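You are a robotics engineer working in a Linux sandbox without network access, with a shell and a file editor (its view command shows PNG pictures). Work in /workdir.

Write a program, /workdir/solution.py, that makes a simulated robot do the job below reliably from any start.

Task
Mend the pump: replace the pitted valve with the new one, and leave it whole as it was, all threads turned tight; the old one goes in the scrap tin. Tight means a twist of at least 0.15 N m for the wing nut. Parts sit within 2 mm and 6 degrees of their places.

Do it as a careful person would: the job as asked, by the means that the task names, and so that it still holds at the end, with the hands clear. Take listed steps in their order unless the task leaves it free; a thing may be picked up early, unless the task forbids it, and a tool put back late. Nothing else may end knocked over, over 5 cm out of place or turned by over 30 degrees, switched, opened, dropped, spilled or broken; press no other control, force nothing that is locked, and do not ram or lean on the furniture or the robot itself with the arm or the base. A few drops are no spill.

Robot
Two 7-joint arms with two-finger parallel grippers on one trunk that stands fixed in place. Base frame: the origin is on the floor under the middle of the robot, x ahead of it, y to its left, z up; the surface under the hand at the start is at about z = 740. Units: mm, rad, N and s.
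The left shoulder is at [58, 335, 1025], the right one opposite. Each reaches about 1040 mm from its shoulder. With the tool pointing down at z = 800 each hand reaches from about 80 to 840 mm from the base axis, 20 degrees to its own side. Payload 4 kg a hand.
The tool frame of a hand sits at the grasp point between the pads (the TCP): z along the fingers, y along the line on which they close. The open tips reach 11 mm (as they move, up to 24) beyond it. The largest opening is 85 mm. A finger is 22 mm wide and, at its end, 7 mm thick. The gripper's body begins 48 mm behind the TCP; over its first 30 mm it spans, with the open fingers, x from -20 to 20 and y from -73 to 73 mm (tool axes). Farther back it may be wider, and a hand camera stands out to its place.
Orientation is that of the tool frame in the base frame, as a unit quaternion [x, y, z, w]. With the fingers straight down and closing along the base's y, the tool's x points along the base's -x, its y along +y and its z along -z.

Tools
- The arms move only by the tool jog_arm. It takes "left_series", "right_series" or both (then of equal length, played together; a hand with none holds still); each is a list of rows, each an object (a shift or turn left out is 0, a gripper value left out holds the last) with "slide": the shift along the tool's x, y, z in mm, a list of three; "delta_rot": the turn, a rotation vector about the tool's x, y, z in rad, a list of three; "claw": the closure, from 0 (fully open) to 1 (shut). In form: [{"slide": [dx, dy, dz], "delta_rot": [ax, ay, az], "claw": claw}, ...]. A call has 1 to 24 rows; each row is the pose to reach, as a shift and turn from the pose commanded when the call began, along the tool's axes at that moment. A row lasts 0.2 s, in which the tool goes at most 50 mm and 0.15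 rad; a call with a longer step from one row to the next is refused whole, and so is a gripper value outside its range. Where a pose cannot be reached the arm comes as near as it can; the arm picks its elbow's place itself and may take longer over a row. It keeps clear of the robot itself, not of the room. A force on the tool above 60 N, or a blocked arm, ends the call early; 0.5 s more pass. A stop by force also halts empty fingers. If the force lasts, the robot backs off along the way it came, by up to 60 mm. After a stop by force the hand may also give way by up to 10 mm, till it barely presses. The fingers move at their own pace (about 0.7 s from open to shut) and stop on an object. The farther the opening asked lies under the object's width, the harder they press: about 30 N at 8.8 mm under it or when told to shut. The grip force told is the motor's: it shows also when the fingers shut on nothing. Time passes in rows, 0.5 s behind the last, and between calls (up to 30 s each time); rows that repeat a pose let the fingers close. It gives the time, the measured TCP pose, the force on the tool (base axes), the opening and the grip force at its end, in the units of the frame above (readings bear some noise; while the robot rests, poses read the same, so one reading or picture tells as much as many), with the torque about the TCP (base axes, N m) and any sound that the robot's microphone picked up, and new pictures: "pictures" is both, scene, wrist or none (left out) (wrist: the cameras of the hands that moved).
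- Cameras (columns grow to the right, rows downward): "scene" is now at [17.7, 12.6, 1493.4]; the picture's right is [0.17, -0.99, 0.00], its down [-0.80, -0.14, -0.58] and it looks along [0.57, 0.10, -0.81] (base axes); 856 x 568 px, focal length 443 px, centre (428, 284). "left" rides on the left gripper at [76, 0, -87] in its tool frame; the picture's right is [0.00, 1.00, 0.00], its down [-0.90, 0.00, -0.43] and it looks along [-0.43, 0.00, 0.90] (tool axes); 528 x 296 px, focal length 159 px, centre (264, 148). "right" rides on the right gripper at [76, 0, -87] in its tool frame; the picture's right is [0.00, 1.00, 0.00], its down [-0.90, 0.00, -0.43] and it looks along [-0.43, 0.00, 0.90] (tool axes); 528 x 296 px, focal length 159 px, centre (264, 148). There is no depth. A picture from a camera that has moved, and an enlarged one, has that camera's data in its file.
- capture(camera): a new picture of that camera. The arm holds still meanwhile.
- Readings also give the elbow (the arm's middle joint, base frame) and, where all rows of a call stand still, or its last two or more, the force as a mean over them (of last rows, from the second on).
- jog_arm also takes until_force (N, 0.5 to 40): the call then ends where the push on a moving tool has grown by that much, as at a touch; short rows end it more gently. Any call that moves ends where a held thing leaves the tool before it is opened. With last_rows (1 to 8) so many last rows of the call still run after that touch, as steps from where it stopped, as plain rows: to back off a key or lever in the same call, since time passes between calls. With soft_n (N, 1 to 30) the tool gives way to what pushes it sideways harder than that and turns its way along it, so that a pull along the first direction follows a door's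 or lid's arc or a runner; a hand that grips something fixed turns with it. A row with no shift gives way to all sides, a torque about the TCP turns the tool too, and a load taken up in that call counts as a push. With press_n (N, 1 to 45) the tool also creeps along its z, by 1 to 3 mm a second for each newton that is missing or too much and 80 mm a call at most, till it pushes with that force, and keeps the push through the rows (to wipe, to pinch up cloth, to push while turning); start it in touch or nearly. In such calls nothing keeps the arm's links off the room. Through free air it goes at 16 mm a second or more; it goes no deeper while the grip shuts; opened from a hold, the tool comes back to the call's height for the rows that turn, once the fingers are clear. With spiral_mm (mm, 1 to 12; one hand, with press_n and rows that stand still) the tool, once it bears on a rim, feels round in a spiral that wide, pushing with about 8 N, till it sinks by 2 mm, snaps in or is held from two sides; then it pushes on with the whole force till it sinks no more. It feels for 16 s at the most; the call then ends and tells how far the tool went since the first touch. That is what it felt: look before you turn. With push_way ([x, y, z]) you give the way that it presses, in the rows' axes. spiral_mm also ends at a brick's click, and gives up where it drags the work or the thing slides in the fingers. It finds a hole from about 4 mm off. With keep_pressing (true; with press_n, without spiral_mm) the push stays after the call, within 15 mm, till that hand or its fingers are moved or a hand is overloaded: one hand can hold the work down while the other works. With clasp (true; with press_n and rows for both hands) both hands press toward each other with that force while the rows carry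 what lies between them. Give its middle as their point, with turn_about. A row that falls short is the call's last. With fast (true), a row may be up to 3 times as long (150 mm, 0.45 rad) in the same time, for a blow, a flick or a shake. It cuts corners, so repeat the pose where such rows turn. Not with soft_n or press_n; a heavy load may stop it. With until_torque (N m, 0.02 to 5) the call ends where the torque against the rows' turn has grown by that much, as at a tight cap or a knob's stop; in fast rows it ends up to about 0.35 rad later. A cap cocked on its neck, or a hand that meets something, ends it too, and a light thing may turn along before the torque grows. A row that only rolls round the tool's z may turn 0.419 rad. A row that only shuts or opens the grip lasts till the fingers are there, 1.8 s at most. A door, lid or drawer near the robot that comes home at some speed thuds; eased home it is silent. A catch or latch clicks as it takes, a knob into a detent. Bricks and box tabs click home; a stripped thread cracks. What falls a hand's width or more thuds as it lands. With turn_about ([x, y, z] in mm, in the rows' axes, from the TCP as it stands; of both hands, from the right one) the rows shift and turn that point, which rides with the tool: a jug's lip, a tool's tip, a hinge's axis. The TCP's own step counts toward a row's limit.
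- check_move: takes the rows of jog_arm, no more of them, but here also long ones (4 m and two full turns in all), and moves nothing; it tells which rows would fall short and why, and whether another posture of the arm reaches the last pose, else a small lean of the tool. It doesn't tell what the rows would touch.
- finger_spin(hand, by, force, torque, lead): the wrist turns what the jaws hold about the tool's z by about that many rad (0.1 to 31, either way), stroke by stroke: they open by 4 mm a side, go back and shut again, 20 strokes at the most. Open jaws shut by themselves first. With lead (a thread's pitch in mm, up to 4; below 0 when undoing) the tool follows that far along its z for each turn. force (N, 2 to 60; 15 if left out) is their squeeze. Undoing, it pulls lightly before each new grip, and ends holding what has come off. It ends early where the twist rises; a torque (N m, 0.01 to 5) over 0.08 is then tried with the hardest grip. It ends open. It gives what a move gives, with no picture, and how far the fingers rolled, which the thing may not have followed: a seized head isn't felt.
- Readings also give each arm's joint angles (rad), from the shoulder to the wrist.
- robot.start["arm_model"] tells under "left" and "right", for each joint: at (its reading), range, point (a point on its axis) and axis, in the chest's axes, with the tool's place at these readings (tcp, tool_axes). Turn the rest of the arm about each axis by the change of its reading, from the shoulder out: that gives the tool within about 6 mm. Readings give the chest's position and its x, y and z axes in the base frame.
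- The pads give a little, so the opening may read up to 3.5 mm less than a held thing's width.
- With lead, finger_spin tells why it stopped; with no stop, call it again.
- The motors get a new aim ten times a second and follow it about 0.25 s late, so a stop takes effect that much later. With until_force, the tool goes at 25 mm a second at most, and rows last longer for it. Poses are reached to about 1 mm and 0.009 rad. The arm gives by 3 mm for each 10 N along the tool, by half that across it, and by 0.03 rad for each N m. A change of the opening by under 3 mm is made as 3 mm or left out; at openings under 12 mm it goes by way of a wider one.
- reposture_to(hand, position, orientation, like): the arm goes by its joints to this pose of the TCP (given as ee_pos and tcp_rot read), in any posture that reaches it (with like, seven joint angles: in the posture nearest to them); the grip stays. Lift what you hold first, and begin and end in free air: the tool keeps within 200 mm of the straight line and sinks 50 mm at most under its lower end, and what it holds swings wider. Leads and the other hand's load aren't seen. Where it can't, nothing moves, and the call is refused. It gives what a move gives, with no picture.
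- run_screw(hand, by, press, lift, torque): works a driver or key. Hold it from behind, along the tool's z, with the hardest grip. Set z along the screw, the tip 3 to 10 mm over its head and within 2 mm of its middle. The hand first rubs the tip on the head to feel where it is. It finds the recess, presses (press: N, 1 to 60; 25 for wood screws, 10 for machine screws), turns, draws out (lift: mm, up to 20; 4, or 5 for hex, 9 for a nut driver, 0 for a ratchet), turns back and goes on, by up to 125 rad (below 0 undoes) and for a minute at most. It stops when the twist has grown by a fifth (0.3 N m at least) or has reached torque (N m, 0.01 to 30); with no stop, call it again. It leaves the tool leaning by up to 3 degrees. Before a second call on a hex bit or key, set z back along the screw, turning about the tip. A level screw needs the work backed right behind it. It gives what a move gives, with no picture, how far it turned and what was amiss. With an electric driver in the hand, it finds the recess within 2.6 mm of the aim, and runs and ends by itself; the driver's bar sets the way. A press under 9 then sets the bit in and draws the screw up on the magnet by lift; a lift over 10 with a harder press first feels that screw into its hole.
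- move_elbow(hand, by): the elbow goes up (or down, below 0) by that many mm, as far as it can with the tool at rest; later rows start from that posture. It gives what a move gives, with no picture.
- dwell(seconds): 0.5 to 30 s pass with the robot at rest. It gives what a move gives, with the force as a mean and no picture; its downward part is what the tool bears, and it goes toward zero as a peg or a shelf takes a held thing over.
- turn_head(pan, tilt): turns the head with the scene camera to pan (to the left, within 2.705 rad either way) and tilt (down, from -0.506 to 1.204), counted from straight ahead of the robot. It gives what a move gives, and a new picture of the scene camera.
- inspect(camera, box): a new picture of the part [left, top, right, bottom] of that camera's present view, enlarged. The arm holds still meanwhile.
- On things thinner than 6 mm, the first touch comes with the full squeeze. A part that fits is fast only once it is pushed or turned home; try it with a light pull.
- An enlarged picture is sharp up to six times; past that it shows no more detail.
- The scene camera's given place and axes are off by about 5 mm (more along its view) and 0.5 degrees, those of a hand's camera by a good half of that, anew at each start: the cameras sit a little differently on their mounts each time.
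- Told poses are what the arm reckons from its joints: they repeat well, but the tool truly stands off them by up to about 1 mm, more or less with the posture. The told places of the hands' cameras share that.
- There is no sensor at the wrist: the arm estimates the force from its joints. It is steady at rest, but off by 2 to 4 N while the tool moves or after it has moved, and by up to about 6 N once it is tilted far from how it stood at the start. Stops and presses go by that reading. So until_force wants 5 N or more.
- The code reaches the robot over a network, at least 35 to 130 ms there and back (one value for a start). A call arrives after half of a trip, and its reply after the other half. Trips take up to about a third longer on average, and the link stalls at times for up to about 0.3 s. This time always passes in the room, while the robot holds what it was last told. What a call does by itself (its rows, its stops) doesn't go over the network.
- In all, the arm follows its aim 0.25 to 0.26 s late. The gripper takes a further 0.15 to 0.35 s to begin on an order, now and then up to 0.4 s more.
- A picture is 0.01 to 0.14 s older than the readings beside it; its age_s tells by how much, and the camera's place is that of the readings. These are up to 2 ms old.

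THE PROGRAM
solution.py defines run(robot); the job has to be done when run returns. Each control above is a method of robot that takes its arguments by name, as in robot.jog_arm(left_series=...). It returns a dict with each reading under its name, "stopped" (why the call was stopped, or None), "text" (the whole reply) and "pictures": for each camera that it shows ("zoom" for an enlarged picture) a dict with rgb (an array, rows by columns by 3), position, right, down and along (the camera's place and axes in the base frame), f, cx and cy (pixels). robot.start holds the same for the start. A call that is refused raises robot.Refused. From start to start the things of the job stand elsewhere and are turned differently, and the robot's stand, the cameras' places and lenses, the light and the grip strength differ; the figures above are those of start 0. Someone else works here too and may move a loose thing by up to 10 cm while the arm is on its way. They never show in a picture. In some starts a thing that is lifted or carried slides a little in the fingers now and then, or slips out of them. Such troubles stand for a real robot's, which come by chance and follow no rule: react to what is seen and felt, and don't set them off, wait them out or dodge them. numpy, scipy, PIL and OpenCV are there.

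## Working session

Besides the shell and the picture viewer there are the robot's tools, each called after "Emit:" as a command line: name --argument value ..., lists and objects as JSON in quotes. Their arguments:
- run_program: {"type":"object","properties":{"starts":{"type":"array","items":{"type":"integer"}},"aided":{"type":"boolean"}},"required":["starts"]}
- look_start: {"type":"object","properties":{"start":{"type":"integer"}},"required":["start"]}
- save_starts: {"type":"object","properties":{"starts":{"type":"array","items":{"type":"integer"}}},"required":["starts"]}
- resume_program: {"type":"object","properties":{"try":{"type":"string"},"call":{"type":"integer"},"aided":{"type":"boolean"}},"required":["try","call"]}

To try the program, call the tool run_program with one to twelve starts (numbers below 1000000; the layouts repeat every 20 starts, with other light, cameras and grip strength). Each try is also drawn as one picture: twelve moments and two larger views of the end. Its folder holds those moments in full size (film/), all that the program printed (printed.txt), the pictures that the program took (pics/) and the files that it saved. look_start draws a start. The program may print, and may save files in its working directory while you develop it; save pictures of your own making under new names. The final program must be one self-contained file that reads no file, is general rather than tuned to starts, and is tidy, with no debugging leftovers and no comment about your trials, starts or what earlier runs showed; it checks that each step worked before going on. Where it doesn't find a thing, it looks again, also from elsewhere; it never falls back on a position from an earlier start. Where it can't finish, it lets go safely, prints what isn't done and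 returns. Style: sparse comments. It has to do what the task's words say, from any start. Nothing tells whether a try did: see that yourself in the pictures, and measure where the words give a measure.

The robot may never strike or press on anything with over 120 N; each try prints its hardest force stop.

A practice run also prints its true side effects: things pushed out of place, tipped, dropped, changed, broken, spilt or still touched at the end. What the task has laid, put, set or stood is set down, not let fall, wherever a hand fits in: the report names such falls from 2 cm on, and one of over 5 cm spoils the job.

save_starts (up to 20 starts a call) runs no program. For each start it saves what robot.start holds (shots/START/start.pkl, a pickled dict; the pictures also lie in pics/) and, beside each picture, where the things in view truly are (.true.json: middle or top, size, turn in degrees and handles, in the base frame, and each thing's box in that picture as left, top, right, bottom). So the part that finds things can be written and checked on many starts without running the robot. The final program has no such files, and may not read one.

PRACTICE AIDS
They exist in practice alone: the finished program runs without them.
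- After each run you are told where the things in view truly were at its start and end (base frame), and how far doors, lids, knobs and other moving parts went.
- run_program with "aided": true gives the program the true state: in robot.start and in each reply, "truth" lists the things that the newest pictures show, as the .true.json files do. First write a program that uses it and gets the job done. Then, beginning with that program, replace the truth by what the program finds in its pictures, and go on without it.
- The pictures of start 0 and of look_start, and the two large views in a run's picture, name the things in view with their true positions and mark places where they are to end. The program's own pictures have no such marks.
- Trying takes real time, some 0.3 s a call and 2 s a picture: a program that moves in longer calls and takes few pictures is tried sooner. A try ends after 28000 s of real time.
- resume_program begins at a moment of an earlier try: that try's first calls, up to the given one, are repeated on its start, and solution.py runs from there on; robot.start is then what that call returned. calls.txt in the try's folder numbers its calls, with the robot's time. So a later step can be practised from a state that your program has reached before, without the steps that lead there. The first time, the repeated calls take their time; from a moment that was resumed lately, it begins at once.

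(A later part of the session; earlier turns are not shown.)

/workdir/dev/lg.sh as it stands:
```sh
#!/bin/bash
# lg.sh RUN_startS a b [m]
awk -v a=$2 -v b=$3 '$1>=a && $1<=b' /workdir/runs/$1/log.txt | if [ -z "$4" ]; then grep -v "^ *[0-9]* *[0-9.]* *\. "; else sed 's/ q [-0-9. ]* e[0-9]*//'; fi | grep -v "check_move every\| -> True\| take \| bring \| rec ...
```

```bash
cd /workdir; sed -n '421,$p' dev/p4_job.py
```

```text
        taken = self.bad_spots + [other.centre for other in self.parts if other.pose is not None and not other.seated]
        for shot, margin in ((self.board_view(), 14), (self.first_board, 14), (self.first_board, 5)):
            grid, room = free_floor(shot, self.middle)
            grid, found = grid.reshape(-1, 3), []
            effort = np.linalg.norm(grid - self.middle, axis=1) + 0.6 * np.maximum(self.middle[0] - grid[:, 0], 0)
            for yaw in hand.yaws(lean) if abs(lean) > 0.2 else [hand.across]:
                T = part.resting(tool((0, 0, 0), yaw, lean) @ hold, np.zeros(3)) @ inv(hold)
                outline = apply(T, held)
                spare = room_for(outline[outline[:, 2] < 2.5 * margin], room).ravel()
                span = np.linalg.norm(grid + apply(T, (0, 0, -WRIST)) - hand.shoulder, axis=1)
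                cost = effort - 8 * np.minimum(spare, 16) + 2 * np.maximum(420 - span, 0)
                cost[(spare < margin / 2) | (span < 340)] = np.inf
                for k in np.argsort(cost)[:np.isfinite(cost).sum()]:
                    there, later = pose(grid[k]) @ T, tool(grid[k] + (0, 0, part.grasp.tcp), yaw)
                    if (all(gap(grid[k], point) > 40 + 2 * margin for point in taken)
                            and all(arm.stretch(shift(z=100) @ there) > 15 for arm in reached_by)
                            and all(clearance(M, blocks, points) > margin for M in (there, later))):
                        found.append((cost[k], yaw, grid[k], there[:3, 3]))
                        break
            for _, yaw, spot, at in sorted(found, key=lambda f: f[0]):
                if abs(lean) <= 0.2 or hand.reaches(at, yaw, lean, self.floor + TRAVEL):
                    return spot, yaw
        raise Trouble(f'there is no room for the {part.name}')

    def set_down(self, hand, spot, yaw, lean=None):
        """Lowers the held part onto a point, upright unless a lean is given, and tells whether it is seen there."""
        part = hand.part

        def landing():
            slope = standing_lean(hand.hold) if lean is None else lean
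            return (part.resting(tool((0, 0, 0), yaw, slope) @ hand.hold, spot) @ inv(hand.hold))[:3, 3], slope

        at, slope = landing()
        self.travel(hand, at + (0, 0, 55), yaw, lean=slope)
        doubt = 5 if hand.square and hand.check_hold() else 35
        at, slope = landing()
        hand.move(at + (0, 0, 45), yaw, slope)
        if hand.feel(at - (0, 0, doubt + 3), enough=doubt + 6, step=4) > 2 * doubt + 3:
            self.bad_spots.append(spot)
            raise Trouble(f'something is in the way of the {part.name}')
        self.let_go(hand)
        return self.see(hand, part)

    def let_go(self, hand):
        hand.release()
        hand.move(hand.place + (0, 0, 50))

    def put_on_board(self, hand, reached_by):
        """Stands the held part on the board. One that is held too far askew is laid ready to be taken at a slant."""
        part, angle = hand.part, righting(hand.hold)
        if hand.square and (rightable(hand.hold) or not part.side):
            return self.set_down(hand, *self.free_spot(hand, standing_lean(hand.hold), hand.hold, reached_by))
        if not hand.square or abs(angle) > 2.6:
            lean = 0.6 * np.sign(angle) * hand.square
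            return self.set_down(hand, *self.free_spot(hand, lean, hand.hold, reached_by), lean)
        height, depth, width = part.side
        hold = shift(z=fingertip(width) - depth) @ pitch(PI - tilt(part.rests[1]) - SLANT) @ shift(z=-height)
        spot, yaw = self.free_spot(hand, SLANT, hold @ spin(PI / 2), [hand])
        return self.set_down(hand, spot, yaw if angle > 0 else hand.wound(yaw + PI), 0.0)

    def lay_aside(self, part):
        for _ in range(5):
            hand = self.take(part)
            if self.put_on_board(hand, [hand]) and tilt(part.pose) < 0.2:
                return
        raise Trouble(f'the {part.name} does not stand on the board')

    def make_ready(self, part):
        if part.pose is None or part.lying:
            self.lay_aside(part)

    def bring(self, part, thing, height):
        """Gets the part into a hand that reaches over the thing, upright if that is the pump."""
        goal = thing.pose[:3, 3] + (0, 0, height)
        for _ in range(6):
            hand = self.take(part, goal)
            if thing is self.pump and not (hand.square and upright(hand.hold)):
                self.put_on_board(hand, [hand])
            elif hand.stretch(tool(goal, 0)) < 0:
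                hand.square &= upright(hand.hold)
                self.put_on_board(hand, self.hands)
            else:
                return hand
        raise Trouble(f'the {part.name} cannot be brought to the {thing.name}')

    def scrap(self, part):
        if self.tin.pose is None:
            self.visit(self.tin)
        for _ in range(4):
            if not (self.holder or part.seated):
                self.visit(part)
                self.visit(self.tin)
                if (abs(apply(inv(self.tin.pose), part.centre)) < (40, 33, 28)).all():
                    return
            hand = self.bring(part, self.tin, 100)
            self.visit(self.tin)
            self.set_down(hand, self.tin.pose[:3, 3] + (0, 0, 3), 0.0, 0.0)
        raise Trouble(f'the {part.name} is not in the tin')

    # ------------------------------------------------------------ putting together

    def line_up(self, hand, part, yaw, above):
        """Holds the part upright over its seat, and gives the TCP's place with the part home."""
        self.visit(self.pump, yaw=yaw)
        if not (hand.square and hand.check_hold() and upright(hand.hold)):
            raise Trouble(f'the {part.name} has shifted in the fingers')
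        seat, lean = self.pump.pose @ part.seat, righting(hand.hold)
        if part is self.bar:
            yaw = hand.wound(yaw + heading(seat[:3, 0]) - heading((tool((0, 0, 0), yaw) @ hand.hold)[:3, 0]))
        at = seat[:3, 3] - apply(tool((0, 0, 0), yaw, lean), hand.hold[:3, 3])
        hand.move(np.append(at[:2], max(hand.place[2], at[2] + above)), yaw, lean)
        hand.move(at + (0, 0, above), yaw, lean)
        return at

    def put_in(self, part):
        hand = self.bring(part, self.pump, TRAVEL)
        at = self.line_up(hand, part, hand.across, 28)
        hand.feel(at - (0, 0, 7), enough=9, step=3)
        for radius, (x, y) in product((0.6, 1.2, 2.0, 3.0), ((1, 0), (-1, 1), (-1, -1), (1, -1), (0, 1))):
            if hand.at[2, 3] - at[2] > 2:
                hand.play([{'slide': [radius * x, radius * y, 0]}] * 2, touching=True, press_n=8)
                hand.aim[2, 3] = hand.at[2, 3]
        if not -5 < hand.at[2, 3] - at[2] < 2.5:
            raise Trouble(f'the {part.name} does not go home')
        self.let_go(hand)
        part.seated = True
        if not (self.see(hand, part, 4) and part.seated):
            raise Trouble(f'the {part.name} does not sit in its place')

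    # ------------------------------------------------------------ wing nuts

    def see_nut(self, hand, nut):
        """Finds from close by how a nut sits on its stud."""
        self.reseat()
        seat, others = self.pump.pose @ nut.seat, self.others(nut)
        self.travel(hand, apply(seat, (0, 0, nut.grasp.tcp + 35)), hand.across, NUT_OPENING)
        shot = hand.look(around(apply(seat, nut.middle), 26))
        guesses = [seat @ shift(z=z) @ spin(a) for z in (0, 4, 8) for a in np.arange(0, PI, 0.2)]
        score, M = best([(0.0, HERE)] + [nut.fit(M, shot, others, (1, 1, 2, 0, 0, 0.2))
                                         for M in search(NUT, guesses, shot, 2, others, 5)])
        if score < SEEN:
            nut.seated = nut.threaded = False
            raise Trouble(f'the {nut.name} is not on its stud')
        nut.pose, nut.undone = M, M[2, 3] - seat[2, 3]

    def grip_nut(self, hand, nut, way):
        """Grips a nut on its stud, ready to turn it anticlockwise (way 1) or clockwise (way -1)."""
        self.see_nut(hand, nut)
        start = hand.mid_yaw - way * (PI / 2 - 0.4)
        at = apply(nut.pose, (0, 0, nut.grasp.tcp))
        hand.move(np.append(at[:2], hand.place[2]), start + wrap(heading(nut.pose[:3, 0]) - start, PI))
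        self.grip(hand, nut, at, nut.grasp.width)

    def regrip(self, hand, nut, way, at):
        """Lets go, turns back by half a turn, and grips again at the given place."""
        back = way * PI
        rows = [{'delta_rot': [0, 0, a], 'claw': 1 - NUT_OPENING / 85} for a in np.linspace(0, back, 9)]
        step = inv(hand.aim) @ tool(at, hand.yaw - back)
        rows.append({'slide': step[:3, 3].tolist(), 'delta_rot': [0, 0, back]})
        hand.play(rows + [{**rows[-1], 'claw': 1}], touching=True)
        self.check_width(hand, nut, nut.grasp.width)

    def comes_off(self, hand):
        """Pulls lightly; only a free nut lets the hand follow."""
        before = hand.at[2, 3]
        hand.play([{'slide': [0, 0, -4]}], touching=True)
        if hand.at[2, 3] - before > 2.6:
            return True
        hand.play([{'slide': [0, 0, 4]}], touching=True)
        return False

    def unscrew(self, hand, nut):
        self.grip_nut(hand, nut, 1)
        at = hand.place
        for _ in range(24):
            angle = hand.mid_yaw + PI / 2 - hand.yaw
            hand.roll(angle)
            nut.undone += THREAD * angle
            at[2] += THREAD * angle
            if nut.undone > 5 and self.comes_off(hand):
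                nut.pose = tool(hand.at[:3, 3], hand.yaw) @ inv(tool((0, 0, nut.grasp.tcp), 0))
                return hand.clasp(nut, True)
            self.regrip(hand, nut, 1, at)
        raise Trouble(f'the {nut.name} does not come off')

    def start_thread(self, nut):
        hand = self.bring(nut, self.pump, TRAVEL)
        at = self.line_up(hand, nut, hand.mid_yaw + PI / 2 + 1.1, 16)
        hand.feel(at + (0, 0, 3), enough=7, step=2)
        if not 5 < hand.at[2, 3] - at[2] < 11:
            raise Trouble(f'the {nut.name} did not meet its stud')
        hand.play([{'slide': [0, 0, 2]}], touching=True)
        hand.swing(hand.mid_yaw - PI / 2 - hand.yaw, apply(hand.aim, hand.hold[:3, 3]))
        hand.play([{'slide': [0, 0, -1]}], touching=True)
        if self.comes_off(hand):
            raise Trouble(f'the {nut.name} did not catch the thread')
        self.let_go(hand)
        nut.seated = nut.threaded = True
        return hand

    def snug(self, hand, nut):
        """Creeps on while the twist is up; tells whether it gets tight, or so hard that the wings part the fingers."""
        twists = []
        while len(twists) < 20 and hand.can_turn_to(hand.yaw) and (len(twists) < 4 or max(twists[-4:]) > 0.36):
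            hand.roll(-0.04)
            twists.append(hand.twist)
            if len(twists) > 1 and min(twists[-2:]) >= (TIGHT if hand.width < nut.grasp.width + 1 else TIGHT / 2):
                return True
        return False

    def run_down(self, hand, nut):
        at, end = hand.place, hand.mid_yaw - PI / 2
        for _ in range(24):
            start = hand.yaw
            for _ in range(12):
                if hand.yaw > end + 0.05:
                    free = hand.roll(end - hand.yaw, 0.4 if nut.undone > 2.5 else 0.2, until_torque=0.35)
                    if not free and self.snug(hand, nut):
                        return True
            nut.undone -= THREAD * (start - hand.yaw)
            at[2] = max(at[2] - THREAD * (start - hand.yaw), (self.pump.pose @ nut.seat)[2, 3] + nut.grasp.tcp)
            self.regrip(hand, nut, -1, at)
        return False

    def screw_on(self, nut):
        hand = self.visit(self.pump) if nut.threaded else self.start_thread(nut)
        self.grip_nut(hand, nut, -1)
        tight = self.run_down(hand, nut)
        hand.grip(NUT_OPENING)
        self.rise(hand)
        self.see_nut(hand, nut)
        if nut.undone > 2.5:
            nut.threaded = False
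            raise Trouble(f'the {nut.name} has not gone down to the bar')
        if not tight:
            raise Trouble(f'the {nut.name} does not get tight')

    # ------------------------------------------------------------ the whole

    def recover(self):
        for hand in self.hands:
            if not hand.part and hand.squeeze > 5:
                hand.grip(min(hand.width + PLAY, 85))
            if hand.away and hand.place[2] < self.floor + TRAVEL - 20:
                self.lift(hand)
        for thing in (self.tin, self.pump):
            if thing.pose is not None and not self.holder:
                self.see(self.hover_over(thing), thing, 25)

    def attempt(self, step, *parts):
        for _ in range(12):
            try:
                if self.troubled:
                    self.recover()
                step(*parts)
                self.troubled = False
                return True
            except (Trouble, self.robot.Refused) as trouble:
                print(f'Trouble: {trouble}.')
                self.troubled = True
        return False

    def empty_hands(self):
        hand = self.holder
        if hand:
            hand.square = False
            self.put_on_board(hand, [hand])

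    def lower_anywhere(self):
        hand = self.holder
        if hand:
            hand.feel(np.append(hand.place[:2], self.floor))
            self.let_go(hand)

    def work(self):
        steps = [('find the pump and its parts', self.survey), ('stand the new valve up', self.make_ready, self.new)]
        steps += [(f'take the {part.name} off', self.lay_aside, part) for part in self.nuts + [self.bar, self.vessel]]
        steps += [('put the pitted valve in the scrap tin', self.scrap, self.old)]
        steps += [(f'fit the {part.name}', self.put_in, part) for part in (self.new, self.vessel, self.bar)]
        steps += [(f'tighten the {nut.name}', self.screw_on, nut) for nut in self.nuts]
        while steps and self.attempt(*steps[0][1:]):
            steps.pop(0)
        if self.holder and not self.attempt(self.empty_hands):
            self.attempt(self.lower_anywhere)
        left = [step[0] for step in steps] + ([] if self.attempt(self.withdraw) else ['take the hands away'])
        print('Not done: ' + '; '.join(left) + '.' if left else 'The pump is mended.')


def run(robot):
    Job(robot).work()
```

```bash
cd /workdir; cat dev/dbg2.py; cat dev/w.py; dev/lg.sh 030_start84 280 380 | head -120
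```

```text
# ---- debugging hooks (not part of the final program)
import pickle, time, traceback, builtins
np.set_printoptions(suppress=True, precision=1, linewidth=220)
_log = open('log.txt', 'w', buffering=1)
D = dict(depth=0, calls=0, t=0.0, truth=None, job=None)
SHOTS = []
def log(*a): builtins.print('%4d %6.1f' % (D['calls'], D['t']), ' ' * D['depth'], *a, file=_log)
def print(*a):
    log('PRINT', *a); builtins.print('[%d]' % D['calls'], *a)
def brief(x):
    if isinstance(x, Hand): return x.side
    if isinstance(x, Thing): return x.name
    if isinstance(x, float): return '%.2f' % x
    if isinstance(x, np.ndarray) and x.shape == (4, 4): return '%s h%.2f t%.1f' % (x[:3, 3], heading(x[:3, 0] if tilt(x) < .3 else x[:3, 2]), np.degrees(tilt(x)))
    if isinstance(x, (list, tuple)): return '(' + ' '.join(brief(v) for v in x) + ')'
    if callable(x): return x.__name__
    return str(x)
def traced(cls, names):
    for name in names.split():
        if not hasattr(cls, name): continue
        def make(f, name):
            def g(self, *a, **k):
                log(name, *[brief(x) for x in a], *['%s=%s' % (n, brief(v)) for n, v in k.items()])
                D['depth'] += 1
                try:
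                    r = f(self, *a, **k)
                    if r is not None and not isinstance(r, Hand): log('->', brief(r))
                    return r
                finally: D['depth'] -= 1
            g.__name__ = name
            return g
        setattr(cls, name, make(getattr(cls, name), name))
class Spy:
    def __init__(s, robot): s.r, s.start, s.Refused = robot, robot.start, robot.Refused
    def __getattr__(s, name):
        def call(**k):
            r = getattr(s.r, name)(**k)
            D['calls'] += 1
            if name != 'check_move': pass
            else: log('check_move', r['text'][:200])
            D['t'] = r.get('time', D['t'])
            if r.get('truth') is not None and r.get('pictures'): D['truth'] = r['truth']
            for side in ('left', 'right'):
                if name == 'jog_arm' and side + '_series' in k or k.get('hand') == side:
                    R = Rotation.from_quat(r[side + '_tcp_rot']).as_matrix()
                    snd = [l for l in r['text'].split('\n') if 'sound' in l or 'heard' in l or 'out of reach' in l or 'short' in l]
                    log('.', side[0], len(k.get(side + '_series', ())) or name, np.array(r[side + '_ee_pos']), 'y%.2f' % (heading(R[:, 1]) - PI / 2), 'w', r[side + '_gripper_width'], 'F', r[side + '_force'], 'M', r[side + '_moment'][2], 'q', ' '.join('%.1f' % q for q in r[side + '_joint angles']), 'e%d' % r[side + '_elbow'][2], str(r['stopped'] or '')[:130], *snd)
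            return r
        return call
def keep(tag, shot, fits=(), **kw):
    ok, jpg = cv2.imencode('.png', shot.rgb)
    SHOTS.append(dict(tag=tag, call=D['calls'], png=jpg, f=shot.f, centre=shot.centre, camera=shot.camera, truth=D['truth'], fits=list(fits), **kw))
_look = Hand.look
def look(self, *a, **k):
    shot = _look(self, *a, **k)
    keep(self.side, shot, at=self.at, w=self.width, held=(self.part.name, self.hold.copy()) if self.part else None)
    shot.rec = SHOTS[-1]
    return shot
Hand.look = look
_over = Job.overview
def overview(self, *a, **k):
    shot = _over(self, *a, **k); keep('scene', shot); shot.rec = SHOTS[-1]
    return shot
Job.overview = overview
def true_near(thing, M):
    if not D['truth']: return ''
    key = {'scrap tin': 'pump tin', 'pump': 'feed pump'}.get(thing.name, thing.name.replace('left ', '').replace('right ', ''))
    c = apply(M, (30, 0, 62) if thing.name == 'pump' else thing.middle)
    T = [t for t in D['truth'] if t['name'] == key]
    if not T: return 'no truth'
    t = min(T, key=lambda t: gap(t.get('centre', t.get('top')), c))
    return 'err %s tyaw %s ttilt %s' % (c - t.get('centre', t.get('top')), t.get('yaw'), t.get('tilt'))
def fitted(name):
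    f = getattr(Thing, name)
    def g(self, shot, *a, **k):
        D['depth'] += 100; t0 = time.process_time()
        try: r = f(self, shot, *a, **k)
        finally: D['depth'] -= 100
        if D['depth'] < 100:
            for s, M in (r[:4] if name == 'sightings' else [r]):
                log('*', name, self.name, '%.2f' % s, brief(M), true_near(self, M), 'cpu %.1f' % (time.process_time() - t0))
                if hasattr(shot, 'rec'): shot.rec['fits'].append((self.name, s, M))
            if hasattr(shot, 'rec'): shot.rec['known'] = [(t.name, t.pose, getattr(t, 'seated', None)) for t in D['job'].parts + [D['job'].pump, D['job'].tin]]
        return r
    setattr(Thing, name, g)
for n in ('follow', 'match', 'sightings'): fitted(n)
_hold = Hand.check_hold
def check_hold(self):
    was = self.hold.copy(); r = _hold(self); M = self.at @ self.hold
    shot = Shot(dict(rgb=cv2.imdecode(SHOTS[-1]['png'], 1), f=SHOTS[-1]['f'], cx=SHOTS[-1]['centre'][0] + .5, cy=SHOTS[-1]['centre'][1] + .5), SHOTS[-1]['camera'], placed(pads(self.width) + knuckles(self.width), self.at))
    s = agreement(self.part.body, M, shot)
    log('* hold', self.part.name, r, '%.2f' % s, was[:3, 3], '->', self.hold[:3, 3], 'pitch %.1f' % np.degrees(np.arctan2(self.hold[0, 2], -self.hold[2, 2])), true_near(self.part, M))
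    SHOTS[-1]['fits'].append((self.part.name, s, M))
    return r
Hand.check_hold = check_hold
traced(Job, 'survey see find changes follow_up visit take best_pick rake close_on free_spot set_down let_go lay_aside bring scrap line_up put_in see_nut grip_nut comes_off unscrew start_thread snug screw_on recover put_on_board')
traced(Hand, 'reposture')
_run = run
def run(robot):
    _init = Job.__init__
    def init(self, r): _init(self, r); D['job'] = self
    Job.__init__ = init
    try: (globals().get('experiment') or _run)(Spy(robot))
    except Exception: log(traceback.format_exc()); builtins.print(traceback.format_exc()[-700:])
    finally: pickle.dump(SHOTS, open('shots.pkl', 'wb'))

_see_nut = Job.see_nut
def see_nut(self, hand, nut):
    _see_nut(self, hand, nut); log('* nut undone %.2f' % nut.undone, true_near(nut, nut.pose)); SHOTS[-1]['fits'].append((nut.name, 0, nut.pose))
Job.see_nut = see_nut
# python3 dev/w.py COLS run:call,call run:call ... -> pics/t.png
exec(open('/workdir/dev/m1.py').read())
ims, lab = [], []
for a in sys.argv[2:]:
    d, calls = a.split(':'); S = load(d)
    for c in calls.split(','):
        raw = c.endswith('r'); c = int(c.rstrip('r'))
        s = min(S, key=lambda s: abs(s['call'] - c))
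        ims.append(draw(s['make'](), [] if raw else [(BODY[n], M) for n, _, M in s['fits']])); lab.append('%s %d %s' % (d, s['call'], ' '.join('%.2f' % f[1] for f in s['fits'])))
tile(ims, int(sys.argv[1]), '/workdir/pics/t.png', labels=lab, w=1800 // int(sys.argv[1]))
 282 531.9 * follow left wing nut 0.72 [ 617.2 -170.8 754.9] h-1.57 t0.0 err [ 0.2 0.2 -0.1] tyaw -90.0 ttilt 0
 282 531.9 -> ([ 617.2 -170.8 781.4] -1.57 0 15.90 31.90 True 0.00)
 285 536.5 * follow left wing nut 0.69 [ 617.5 -170.9 755. ] h-1.56 t0.0 err [ 0.5 0.1 -0. ] tyaw -90.0 ttilt 0
 285 536.5 -> ([ 617.5 -170.9 781.5] -1.56 0 15.90 31.90 True 0.00)
 290 545.4 line_up right left wing nut 0.02 16
 292 548.8 * follow pump 0.76 [665.7 -49.8 755.6] h0.00 t0.0 err [0.7 0.2 0.6] tyaw -90.0 ttilt 0
 293 548.8 * hold left wing nut True 0.71 [-0.2 0. 26.2] -> [ 0.5 0. 25.3] pitch -0.1 err [0.3 0.6 0.2] tyaw 1.0 ttilt 0
 295 552.3 DROP left wing nut
 296 553.7 PRINT Trouble: the left wing nut slipped out of the fingers.
 299 556.6 * follow scrap tin 0.68 [ 731.9 -225.7 753.9] h1.57 t0.0 err [ 1.9 -0.7 5.6] tyaw -90.0 ttilt None
 301 560.0 * follow pump 0.72 [665.6 -50. 755.6] h-0.00 t0.0 err [0.6 0. 0.6] tyaw -90.0 ttilt 0
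 301 560.0 screw_on left wing nut
 301 560.0 start_thread left wing nut
 301 560.0 find left wing nut
 301 560.0 changes left wing nut
 303 563.3 -> ([665.6 -10. 869.6] h1.57 t0.0 [638.9 -49.4 755.4] h0.00 t0.0 [634.6 422.7 755.4] h0.00 t0.0 [598.4 398.6 755.4] h0.00 t0.0)
 303 563.3 follow_up left wing nut [665.6 -10. 869.6] h1.57 t0.0
 305 566.7 * follow left wing nut 0.40 [666.1 -9.6 875.5] h1.51 t0.0 err [ 1.1 0.4 -1.5] tyaw 8.0 ttilt 0
 305 566.7 * match left wing nut 0.80 [665.2 -9.6 877.4] h0.14 t0.0 err [0.2 0.4 0.4] tyaw 8.0 ttilt 0
 305 566.7 -> (0.80 [665.2 -9.6 877.4] h0.14 t0.0)
 305 566.7 follow_up left wing nut [638.9 -49.4 755.4] h0.00 t0.0
 307 588.2 * follow left wing nut 0.00 [638.9 -49.4 755.4] h0.00 t0.0 err [ -26.1 -39.4 -121.7] tyaw 8.0 ttilt 0
 307 588.2 * match left wing nut 0.36 [610.3 -51.3 781.4] h-0.07 t83.7 err [55.1 26. 17.5] tyaw 88.0 ttilt 0
 307 588.2 -> (0.36 [610.3 -51.3 781.4] h-0.07 t83.7)
 307 588.2 follow_up left wing nut [634.6 422.7 755.4] h0.00 t0.0
 310 597.5 * follow left wing nut 0.00 [635.4 423.4 755.5] h0.00 t0.0 err [ -29.6 433.4 -121.6] tyaw 8.0 ttilt 0
 310 597.5 * match left wing nut 0.29 [637.8 395.6 753.5] h-3.07 t104.5 err [ -36.8 404.9 -136. ] tyaw 8.0 ttilt 0
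 310 597.5 -> (0.29 [637.8 395.6 753.5] h-3.07 t104.5)
 310 597.5 follow_up left wing nut [598.4 398.6 755.4] h0.00 t0.0
 312 608.5 * follow left wing nut 0.17 [605.9 394.1 755.3] h-0.07 t0.0 err [ -59.1 404.1 -121.8] tyaw 8.0 ttilt 0
 312 608.5 * match left wing nut 0.33 [601.9 396.4 762.1] h0.17 t71.8 err [ -53.8 408.1 -121.8] tyaw 8.0 ttilt 0
 312 608.5 -> (0.33 [601.9 396.4 762.1] h0.17 t71.8)
 315 623.0 * follow left wing nut 0.44 [665.9 -9.4 875.9] h1.50 t0.0 err [ 0.9 0.6 -1.1] tyaw 8.0 ttilt 0
 315 623.0 * match left wing nut 0.79 [665.1 -9.4 877.6] h0.15 t0.0 err [0.1 0.6 0.6] tyaw 8.0 ttilt 0
 317 629.5 * follow pump 0.65 [665.5 -50. 755.3] h0.00 t0.0 err [ 0.5 -0. 0.3] tyaw -90.0 ttilt 0
 317 629.5 unscrew right left wing nut
 317 629.5 grip_nut right left wing nut 1
 317 629.5 see_nut right left wing nut
 320 633.0 * nut undone 8.08 err [0.3 0.4 0.4] tyaw 8.0 ttilt 0
 324 642.1 comes_off right
 326 643.6 -> False
 327 649.3 PRINT Trouble: the fingers did not close on the left wing nut.
 333 660.9 * follow scrap tin 0.66 [ 732. -225.2 753.9] h1.57 t0.0 err [ 2. -0.2 5.6] tyaw -90.0 ttilt None
 335 664.5 * follow pump 0.15 [654.9 -32.8 755.1] h0.01 t0.0 err [-29.1 -34.6 0.1] tyaw -15.0 ttilt 0
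 335 664.5 * match pump 0.14 [653.8 -36.3 755.4] h0.14 t0.0 err [-30.5 -34.2 0.4] tyaw -15.0 ttilt 0
 335 664.5 -> False
 335 664.5 screw_on left wing nut
 335 664.5 start_thread left wing nut
 337 666.8 * follow pump 0.14 [664.6 -49.8 755.9] h0.01 t0.0 err [-19.4 -51.5 0.9] tyaw -15.0 ttilt 0
 337 666.8 * match pump 0.17 [666.2 -56.3 755.4] h-0.04 t0.0 err [-17.8 -59.6 0.4] tyaw -15.0 ttilt 0
 337 666.8 -> False
 337 666.8 find pump
 339 672.8 * sightings pump 0.59 [707.9 -27.1 754.3] h1.31 t0.0 no truth
 339 672.8 follow_up pump [707.9 -27.1 754.3] h1.31 t0.0
 341 679.9 * follow pump 0.65 [706.5 -26.8 755.6] h1.30 t0.0 err [0.6 0.1 0.6] tyaw -15.0 ttilt 0
 341 679.9 -> (0.65 [706.5 -26.8 755.6] h1.30 t0.0)
 343 680.9 * follow pump 0.66 [705.9 -26.9 755.4] h1.30 t0.0 err [-0.1 0. 0.4] tyaw -15.0 ttilt 0
 343 680.9 unscrew right left wing nut
 343 680.9 grip_nut right left wing nut 1
 343 680.9 see_nut right left wing nut
 346 683.2 PRINT Trouble: the left wing nut is not on its stud.
 349 687.6 * follow scrap tin 0.67 [ 732.4 -225.7 753.9] h1.57 t0.0 err [ 2.4 -0.7 5.6] tyaw -90.0 ttilt None
 351 691.0 * follow pump 0.73 [706.1 -27. 755.3] h1.30 t0.0 err [ 0.2 -0.1 0.3] tyaw -15.0 ttilt 0
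 351 691.0 screw_on left wing nut
 351 691.0 start_thread left wing nut
 353 694.5 * follow left wing nut 0.13 [668.2 -27.2 869.6] h2.88 t0.0 err [103.2 50.8 114.5] tyaw 88.0 ttilt 0
 353 694.5 * match left wing nut 0.19 [687.6 14.4 880.9] h-2.77 t94.1 err [ 27.3 -95.2 117.2] tyaw -15.0 ttilt 90
 353 694.5 -> False
 353 694.5 find left wing nut
 353 694.5 changes left wing nut
 355 700.7 -> ([667.6 -16.3 869.3] h2.87 t0.0 [707.6 -36.5 755.4] h0.00 t0.0 [743.2 46.4 755.4] h0.00 t0.0 [642.3 101.8 755.4] h0.00 t0.0 [516.9 403.6 755.4] h0.00 t0.0)
 355 700.7 follow_up left wing nut [667.6 -16.3 869.3] h2.87 t0.0
 357 704.1 * follow left wing nut 0.13 [671.4 -33.4 869.9] h2.94 t0.0 err [106.4 44.6 114.8] tyaw 88.0 ttilt 0
 357 704.1 * match left wing nut 0.24 [662.1 15.8 902.8] h-1.34 t126.6 err [ 12.9 -98. 133.9] tyaw -15.0 ttilt 90
 357 704.1 -> (0.24 [662.1 15.8 902.8] h-1.34 t126.6)
 357 704.1 follow_up left wing nut [707.6 -36.5 755.4] h0.00 t0.0
 359 723.3 * follow left wing nut 0.00 [707.6 -36.5 755.4] h0.00 t0.0 err [142.6 41.5 0.3] tyaw 88.0 ttilt 0
 359 723.3 * match left wing nut 0.00 [0. 0. 0.] h0.00 t0.0 err [-565. 78. -755.] tyaw 88.0 ttilt 0
 359 723.3 -> (0.00 [707.6 -36.5 755.4] h0.00 t0.0)
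 359 723.3 follow_up left wing nut [743.2 46.4 755.4] h0.00 t0.0
 362 731.5 * follow left wing nut 0.00 [743.2 46.4 755.4] h0.00 t0.0 err [ 92.2 -59.6 2.3] tyaw -15.0 ttilt 90
 362 731.5 * match left wing nut 0.19 [715.3 45.7 789.7] h-1.27 t121.4 err [ 66.9 -68.4 21.5] tyaw -15.0 ttilt 90
 362 731.5 -> (0.19 [715.3 45.7 789.7] h-1.27 t121.4)
 362 731.5 follow_up left wing nut [642.3 101.8 755.4] h0.00 t0.0
 364 736.0 * follow left wing nut 0.20 [650.1 97.9 755.1] h0.05 t0.0 err [-0.9 -8.1 2.1] tyaw -15.0 ttilt 90
 364 736.0 * match left wing nut 0.62 [647.2 95. 766.7] h1.29 t89.8 err [-1.1 -1.4 3.8] tyaw -15.0 ttilt 90
 364 736.0 -> (0.62 [647.2 95. 766.7] h1.29 t89.8)
 364 736.0 follow_up left wing nut [516.9 403.6 755.4] h0.00 t0.0
 366 748.2 * follow left wing nut 0.23 [522.7 414.1 755.5] h0.03 t0.0 err [-128.3 308.1 2.4] tyaw -15.0 ttilt 90
 366 748.2 * match left wing nut 0.47 [509.5 400.8 757.8] h-0.00 t73.6 err [-131.9 294.7 -2.4] tyaw -15.0 ttilt 90
 366 748.2 -> (0.47 [509.5 400.8 757.8] h-0.00 t73.6)
 368 760.0 * follow left wing nut 0.62 [647.5 94.8 766.9] h1.30 t89.6 err [-0.8 -1.6 4. ] tyaw -15.0 ttilt 90
 369 760.0 check_move left hand would fall short: row 4, 5, 6, 7, 8 (row 4: joint 7 at its end (1 is at the shoulder); short by 1.0 mm and 1.937 rad; another posture of the arm reaches the l
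 370 760.0 check_move left hand would fall short: row 4, 5, 6, 7, 8 (row 4: joint 7 at its end (1 is at the shoulder); short by 1.0 mm and 1.937 rad; another posture of the arm reaches the l
 371 760.0 check_move left hand would fall short: row 4, 5, 6, 7, 8 (row 4: joint 7 at its end (1 is at the shoulder); short by 1.0 mm and 1.937 rad; another posture of the arm reaches the l
 371 760.0 -> ([649.9 103.6 783.5] 2.87 0 18.25 34.25 False 0.00)
 375 767.7 * follow left wing nut 0.61 [650.4 93.8 769.4] h1.30 t90.5 err [ 2.1 -2.6 6.3] tyaw -15.0 ttilt 90
 375 767.7 * match left wing nut 0.61 [651.5 93.6 771.7] h1.30 t90.4 err [ 3.1 -2.8 8.6] tyaw -15.0 ttilt 90
 376 767.7 -> ([656.7 116.4 786.8] 4.44 -0.35 34 50 True 0.00)
```

```bash
cd /workdir; dev/lg.sh 030_start84 318 336 m; grep -h "" runs/030_start84/calls.txt | sed -n 320,335p | cut -c1-250
```

```text
 318 631.5 . r 2 [665.3 -10.3 941.2] y-1.57 w 44.0 F [1.3, 0.1, 0.3] M 0.01 
 319 633.0 . r 1 [665.6 -10.1 930.1] y-1.57 w 44.0 F [1.2, 1.1, 0.2] M 0.12 
 320 633.0 * nut undone 8.08 err [0.3 0.4 0.4] tyaw 8.0 ttilt 0
 321 636.5 . r 11 [665.5 -9.6 930.5] y-3.00 w 44.0 F [-0.2, 0.6, 0.5] M -0.18 
 322 638.2 . r 6 [665.3 -9.4 903.4] y-3.00 w 44.0 F [0.2, -0.3, 1.9] M 0.15 
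 323 639.6 . r 1 [665.3 -9.6 903.7] y-3.00 w 16.0 F [-0.1, -1.2, 2.4] M 0.13 
 324 642.1 . r 5 [667.9 -15.9 903.5] y-1.12 w 17.2 F [0.9, -7.3, 0.5] M -1.25 
 324 642.1 comes_off right
 325 642.8 . r 1 [667.6 -15.7 905. ] y-1.09 w 16.0 F [2.5, -7.9, -1.7] M -0.02 
 326 643.6 . r 1 [665.8 -9.4 905.3] y-1.08 w 16.0 F [0.3, 2.3, 3.3] M -0.07 
 326 643.6 -> False
 327 649.3 . r 11 [665.5 -9.7 903.6] y-4.22 w 0.0 F [0.7, 1.2, 0.4] M -0.09 heard: thud
 327 649.3 PRINT Trouble: the fingers did not close on the left wing nut.
 328 650.7 . r 1 [665.5 -9.6 903.6] y-4.22 w 16.0 F [0.6, 1.1, 0.4] M -0.09 
 329 652.4 . r 6 [665.1 -9.6 928.9] y-4.22 w 16.0 F [1.5, 1.4, -1.6] M -0.18 
 330 653.2 . r 1 [665.1 -10.4 940.5] y-4.22 w 16.0 F [0.9, 0.3, -0.9] M -0.13 
 331 658.1 . r 22 [ 709.9 -153.1 940. ] y-1.40 w 56.0 F [0.9, 2.1, 0.5] M 0.16 
 332 660.9 . r 11 [ 732.4 -226. 940.7] y0.00 w 56.0 F [0.6, 0.8, -0.2] M 0.01 
 333 660.9 * follow scrap tin 0.66 [ 732. -225.2 753.9] h1.57 t0.0 err [ 2. -0.2 5.6] tyaw -90.0 ttilt None
 334 664.5 . r 13 [666.2 -50.3 939.8] y-1.57 w 56.0 F [0.5, 0.5, -1.4] M -0.08 
 335 664.5 * follow pump 0.15 [654.9 -32.8 755.1] h0.01 t0.0 err [-29.1 -34.6 0.1] tyaw -15.0 ttilt 0
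 335 664.5 * match pump 0.14 [653.8 -36.3 755.4] h0.14 t0.0 err [-30.5 -34.2 0.4] tyaw -15.0 ttilt 0
 335 664.5 -> False
 335 664.5 screw_on left wing nut
 335 664.5 start_thread left wing nut
 336 666.8 . r 1 [665.9 -49.9 940.2] y-1.57 w 56.0 F [1.0, 1.3, -0.5] M -0.04 
320 633.1 s inspect
321 636.5 s jog_arm
322 638.2 s jog_arm
323 639.6 s jog_arm
324 642.1 s jog_arm
325 642.8 s jog_arm
326 643.6 s jog_arm
327 649.3 s jog_arm
328 650.7 s jog_arm
329 652.4 s jog_arm
330 653.2 s jog_arm
331 658.1 s jog_arm
332 660.9 s jog_arm
333 661.0 s inspect
334 664.5 s jog_arm
335 664.6 s inspect
```

```bash
cd /workdir; dev/lg.sh 030_start91 205 330 | grep -v "follow_up\|^[0-9 .]*-> (0" | head -110
```

```text
 207 458.8 * follow air vessel 0.75 [ 424.3 -162.6 754.9] h0.00 t0.0 err [-0.7 -0.6 0.4] tyaw -81.0 ttilt 0
 207 458.8 scrap pitted valve
 210 462.3 * follow pump 0.76 [465.3 -50.8 755.3] h0.00 t0.0 err [-0.7 0.2 0.3] tyaw -90.0 ttilt 0
 210 462.3 -> ([465.3 -50.8 844.3] -1.57 0.00 12 28 True 0)
 212 464.2 * follow pitted valve 0.61 [465.2 -50.9 798.4] h0.00 t0.0 err [-0.8 0.1 0.4] tyaw -90.0 ttilt 0
 212 464.2 -> ([465.2 -50.9 844.4] -1.57 0.00 12 28 True 0)
 219 477.5 DROP pitted valve
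 220 478.6 PRINT Trouble: the pitted valve slipped out of the fingers.
 223 481.2 * follow scrap tin 0.71 [ 531.5 -226.1 753.6] h1.57 t0.0
 225 484.8 * follow pump 0.78 [465.3 -50.9 755. ] h-0.00 t0.0 err [-0.7 0.1 -0. ] tyaw -90.0 ttilt 0
 225 484.8 scrap pitted valve
 225 484.8 find pitted valve
 225 484.8 changes pitted valve
 227 487.9 -> ([465.3 -50.9 798. ] h-0.00 t0.0 [ 502.6 -322.4 755.1] h0.00 t0.0 [ 526.7 -317.9 755.1] h0.00 t0.0)
 229 490.8 * follow pitted valve 0.00 [468.1 -49.6 798.5] h-0.00 t0.0 no truth
 229 490.8 * match pitted valve 0.35 [455.8 -51.5 801.8] h2.27 t126.7 no truth
 231 500.7 * follow pitted valve 0.21 [ 505.1 -336.4 755.8] h-0.00 t0.0
 231 500.7 * match pitted valve 0.57 [ 529.5 -324.1 780.8] h-0.75 t178.6
 233 505.6 * follow pitted valve 0.50 [ 528.8 -324.7 753.4] h0.00 t0.0
 233 505.6 * match pitted valve 0.56 [ 529.4 -324.6 781.1] h-0.53 t178.5
 235 510.7 * follow pitted valve 0.59 [ 529.7 -324.1 780.3] h-0.55 t178.5
 235 510.7 * match pitted valve 0.50 [ 529.9 -324.4 749.8] h0.00 t0.0
 237 513.3 * follow scrap tin 0.73 [ 531.9 -224.5 753.6] h1.57 t0.0
 239 514.7 * follow pitted valve 0.59 [ 529.7 -324.3 780.3] h-0.48 t178.5
 239 514.7 * match pitted valve 0.51 [ 529.8 -324.5 750.1] h0.00 t0.0
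 239 514.7 -> ([ 530.1 -324.5 781.1] -0.09 0 26 42 True 0.00)
 241 518.1 * follow pitted valve 0.58 [ 530.1 -324.3 779.2] h-0.45 t178.9
 241 518.1 * match pitted valve 0.47 [ 530.3 -324.4 748.5] h-0.00 t0.0
 241 518.1 -> ([ 530.4 -324.4 780.1] -0.05 0 26 42 True 0.00)
 244 524.8 PRINT Trouble: something is in the way of the fingers at the pitted valve.
 248 529.0 * follow scrap tin 0.75 [ 531.7 -224.3 753.6] h1.57 t0.0
 250 532.4 * follow pump 0.79 [465.2 -50.7 754.7] h-0.00 t0.0 err [-0.8 0.2 -0.3] tyaw -90.0 ttilt 0
 250 532.4 scrap pitted valve
 252 535.7 * follow pitted valve 0.57 [ 529.9 -324.1 779.6] h-0.42 t178.6
 252 535.7 * match pitted valve 0.50 [ 529.8 -324.3 749.8] h0.00 t0.0
 254 538.4 * follow scrap tin 0.71 [ 532. -224.1 753.6] h1.57 t0.0
 256 539.8 * follow pitted valve 0.56 [ 529.5 -324.3 779.7] h-0.39 t178.7
 256 539.8 * match pitted valve 0.48 [ 529.5 -324.4 749.9] h0.00 t0.0
 256 539.8 -> ([ 529.9 -324.4 780.5] -0.78 0 26 42 True 0.00)
 259 544.6 * follow pitted valve 0.59 [ 530. -324.3 779.3] h-0.96 t178.7
 259 544.6 * match pitted valve 0.46 [ 530.1 -324.5 748.6] h-0.00 t0.0
 259 544.6 -> ([ 530.2 -324.6 780.2] -0.57 0 26 42 True 0.00)
 264 555.3 PRINT Trouble: something is in the way of the fingers at the pitted valve.
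 268 561.5 * follow scrap tin 0.73 [ 531.9 -224. 753.6] h1.57 t0.0
 270 565.0 * follow pump 0.77 [465.2 -51.2 754.6] h0.00 t0.0 err [-0.8 -0.2 -0.4] tyaw -90.0 ttilt 0
 270 565.0 scrap pitted valve
 270 565.0 find pitted valve
 270 565.0 changes pitted valve
 272 568.0 -> ([465.2 -51.2 797.6] h0.00 t0.0 [ 502.6 -322.5 755.1] h0.00 t0.0 [ 526.8 -318. 755.1] h0.00 t0.0)
 274 570.9 * follow pitted valve 0.00 [467.7 -53.6 798.7] h0.00 t0.0 no truth
 274 570.9 * match pitted valve 0.36 [455.9 -51.3 801.9] h-2.23 t126.3 no truth
 276 581.6 * follow pitted valve 0.21 [ 504.8 -335. 754.8] h0.00 t0.0
 276 581.6 * match pitted valve 0.55 [ 529.7 -324.4 780.6] h-0.55 t178.7
 278 587.9 * follow pitted valve 0.49 [ 528.9 -324.5 753.4] h0.00 t0.0
 278 587.9 * match pitted valve 0.56 [ 529.9 -324.4 779.7] h-0.59 t178.6
 280 594.4 * sightings pitted valve 0.45 [421.3 -11.4 774.4] h-3.13 t118.0
 280 594.4 * sightings pitted valve 0.39 [ 421.1 -104.2 775. ] h-3.10 t116.6
 280 594.4 * sightings pitted valve 0.43 [591.8 -99.4 774.3] h-3.05 t115.5
 280 594.4 * sightings pitted valve 0.58 [247.8 -23.4 763.9] h-0.03 t71.5
 282 602.2 * follow pitted valve 0.38 [424.8 4.2 772.6] h3.14 t111.7 no truth
 282 602.2 * match pitted valve 0.49 [392.3 0.9 771.4] h-0.00 t71.9 no truth
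 284 608.4 * follow pitted valve 0.40 [424.2 -87.4 773.3] h3.14 t110.1 no truth
 284 608.4 * match pitted valve 0.52 [420. -75. 785.6] h3.14 t108.5 no truth
 286 614.5 * follow pitted valve 0.27 [ 591.4 -100.6 771.8] h-3.14 t107.6 no truth
 286 614.5 * match pitted valve 0.30 [ 560.5 -104.7 766.7] h-1.56 t86.9 no truth
 288 621.2 * follow pitted valve 0.44 [230.2 -41. 764.5] h-0.00 t75.9 no truth
 288 621.2 * match pitted valve 0.46 [231. -25.5 761.5] h0.00 t76.0 no truth
 290 627.7 * follow pitted valve 0.50 [420. -63.3 786.1] h3.14 t109.2 no truth
 290 627.7 * match pitted valve 0.56 [393.2 -50.1 769. ] h0.00 t70.9 no truth
 292 630.8 * follow scrap tin 0.73 [ 531.5 -224. 753.6] h1.57 t0.0
 294 633.6 * follow pitted valve 0.49 [393.1 -41.9 769.3] h-0.00 t72.7 no truth
 294 633.6 * match pitted valve 0.50 [420.9 -26. 783.9] h-3.14 t107.4 no truth
 295 633.6 -> ([401.1 -18.9 790.7] -1.18 -0.55 37.10 53.10 False 0.00)
 299 642.3 * follow pitted valve 0.35 [416.8 -16.2 785.9] h-3.14 t115.3 no truth
 299 642.3 * match pitted valve 0.25 [390.7 -14.9 768.7] h0.06 t64.2 no truth
 299 642.3 -> False
 299 642.3 PRINT Trouble: the pitted valve is not where it was.
 304 650.8 * follow scrap tin 0.76 [ 531.5 -223.4 753.6] h1.57 t0.0
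 306 654.2 * follow pump 0.78 [465.5 -50.9 754.7] h0.00 t0.0 err [-0.5 0.1 -0.3] tyaw -90.0 ttilt 0
 306 654.2 scrap pitted valve
 308 657.5 * follow pitted valve 0.44 [420.4 -25.7 784.5] h-3.14 t109.0 no truth
 308 657.5 * match pitted valve 0.50 [392.8 1.9 769.6] h-0.00 t71.3 no truth
 310 661.6 * follow scrap tin 0.72 [ 531.8 -224.3 753.6] h1.57 t0.0
 312 664.6 * follow pitted valve 0.39 [392.9 4.1 769.9] h-0.00 t72.8 no truth
 312 664.6 * match pitted valve 0.40 [421.4 4. 782.1] h3.14 t107.4 no truth
 312 664.6 -> False
 312 664.6 find pitted valve
 312 664.6 changes pitted valve
 314 669.9 -> ([465.5 -50.9 797.7] h0.00 t0.0 [ 502.6 -322.4 755.1] h0.00 t0.0 [ 526.7 -317.9 755.1] h0.00 t0.0)
 316 673.6 * follow pitted valve 0.00 [468.5 -51.5 798.3] h0.00 t0.0 no truth
 316 673.6 * match pitted valve 0.31 [455.2 -16.6 816.4] h-0.98 t164.8 no truth
 318 685.0 * follow pitted valve 0.19 [ 504.6 -336.5 755.8] h-0.00 t0.0
 318 685.0 * match pitted valve 0.57 [ 529.8 -324.4 779.5] h-0.55 t178.8
 320 691.2 * follow pitted valve 0.49 [ 528.9 -324.3 753.5] h0.00 t0.0
 320 691.2 * match pitted valve 0.54 [ 529.9 -324.2 779.8] h-0.46 t178.5
 322 697.9 * sightings pitted valve 0.47 [421.2 -85.7 774.7] h-3.12 t117.6
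 322 697.9 * sightings pitted valve 0.40 [421.2 -10.2 774.5] h-3.12 t118.0
 322 697.9 * sightings pitted valve 0.58 [247.9 -19.9 763.6] h0.00 t71.5
 322 697.9 * sightings pitted valve 0.56 [247.8 -48.3 763.5] h0.01 t71.3
 324 705.6 * follow pitted valve 0.40 [424.7 -69.3 772.6] h-3.14 t110.4 no truth
 324 705.6 * match pitted valve 0.49 [392.4 -54.2 771. ] h0.00 t71.8 no truth
 326 710.9 * follow pitted valve 0.37 [419.8 -10.9 771.1] h3.14 t106.9 no truth
 326 710.9 * match pitted valve 0.40 [392.3 -0.5 771. ] h0.00 t71.8 no truth
 328 717.3 * follow pitted valve 0.46 [230.4 -35.7 764.8] h-0.00 t76.1 no truth
 328 717.3 * match pitted valve 0.48 [228.5 -41.7 773.2] h-0.00 t76.4 no truth
 330 722.1 * follow pitted valve 0.46 [230.4 -58.4 764.8] h-0.00 t76.1 no truth
 330 722.1 * match pitted valve 0.48 [230. -22.3 765.3] h-0.00 t78.1 no truth
```

```bash
cd /workdir; python3 dev/w.py 3 030_start91:227r,231,231r,241,290,337r 030_start84:320,335r,339r; tail -30 runs/030_start91/printed.txt | cut -c1-200; dev/lg.sh 030_start91 240 246 m
```

```text
[134] Trouble: the clamp bar slipped out of the fingers.
[158] DROP clamp bar [-104.1   27.4  184.6]
[159] Trouble: the clamp bar slipped out of the fingers.
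[219] DROP pitted valve [  67.3 -220.5  184.7]
[220] Trouble: the pitted valve slipped out of the fingers.
[244] Trouble: something is in the way of the fingers at the pitted valve.
[264] Trouble: something is in the way of the fingers at the pitted valve.
[299] Trouble: the pitted valve is not where it was.
[350] Trouble: the fingers did not close on the pitted valve.
[378] Trouble: something is in the way of the fingers at the pitted valve.
[415] Trouble: the fingers cannot get at the pitted valve.
[432] Trouble: the right arm did not get through.
[468] Trouble: the fingers cannot get at the pitted valve.
[486] Trouble: the right arm did not get through.
[504] Trouble: the right arm did not get through.
[523] Trouble: the right arm did not get through.
[526] Trouble: the right arm did not get through.
[533] Not done: put the pitted valve in the scrap tin; fit the new valve; fit the air vessel; fit the clamp bar; tighten the left wing nut; tighten the right wing nut.
 240 518.1 . r 3 [ 530.4 -324.7 841. ] y-0.09 w 42.0 F [-3.8, -1.0, -0.3] M -0.17 
 241 518.1 * follow pitted valve 0.58 [ 530.1 -324.3 779.2] h-0.45 t178.9
 241 518.1 * match pitted valve 0.47 [ 530.3 -324.4 748.5] h-0.00 t0.0
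 241 518.1 -> ([ 530.4 -324.4 780.1] -0.05 0 26 42 True 0.00)
 242 520.6 . r 1 [ 530.3 -324.8 840.9] y-0.06 w 42.0 F [-4.0, 0.7, 0.1] M -0.19 
 243 523.8 . r 13 [ 529.9 -324.5 789.8] y-0.06 w 42.0 F [-2.8, 0.9, -0.2] M -0.2 TOUCH 13
 244 524.8 . r 2 [ 529.8 -324.5 789.7] y-0.06 w 42.0 F [-2.8, 0.5, 2.0] M 0.07 TOUCH 2
 244 524.8 PRINT Trouble: something is in the way of the fingers at the pitted valve.
 245 526.5 . r 6 [ 530.5 -324.7 814.6] y-0.06 w 42.0 F [-3.4, 0.3, -0.9] M 0.07 
 246 527.9 . r 4 [ 530.1 -323.9 940.3] y-0.06 w 42.0 F [-2.8, 0.5, -0.9] M -0.18 
```

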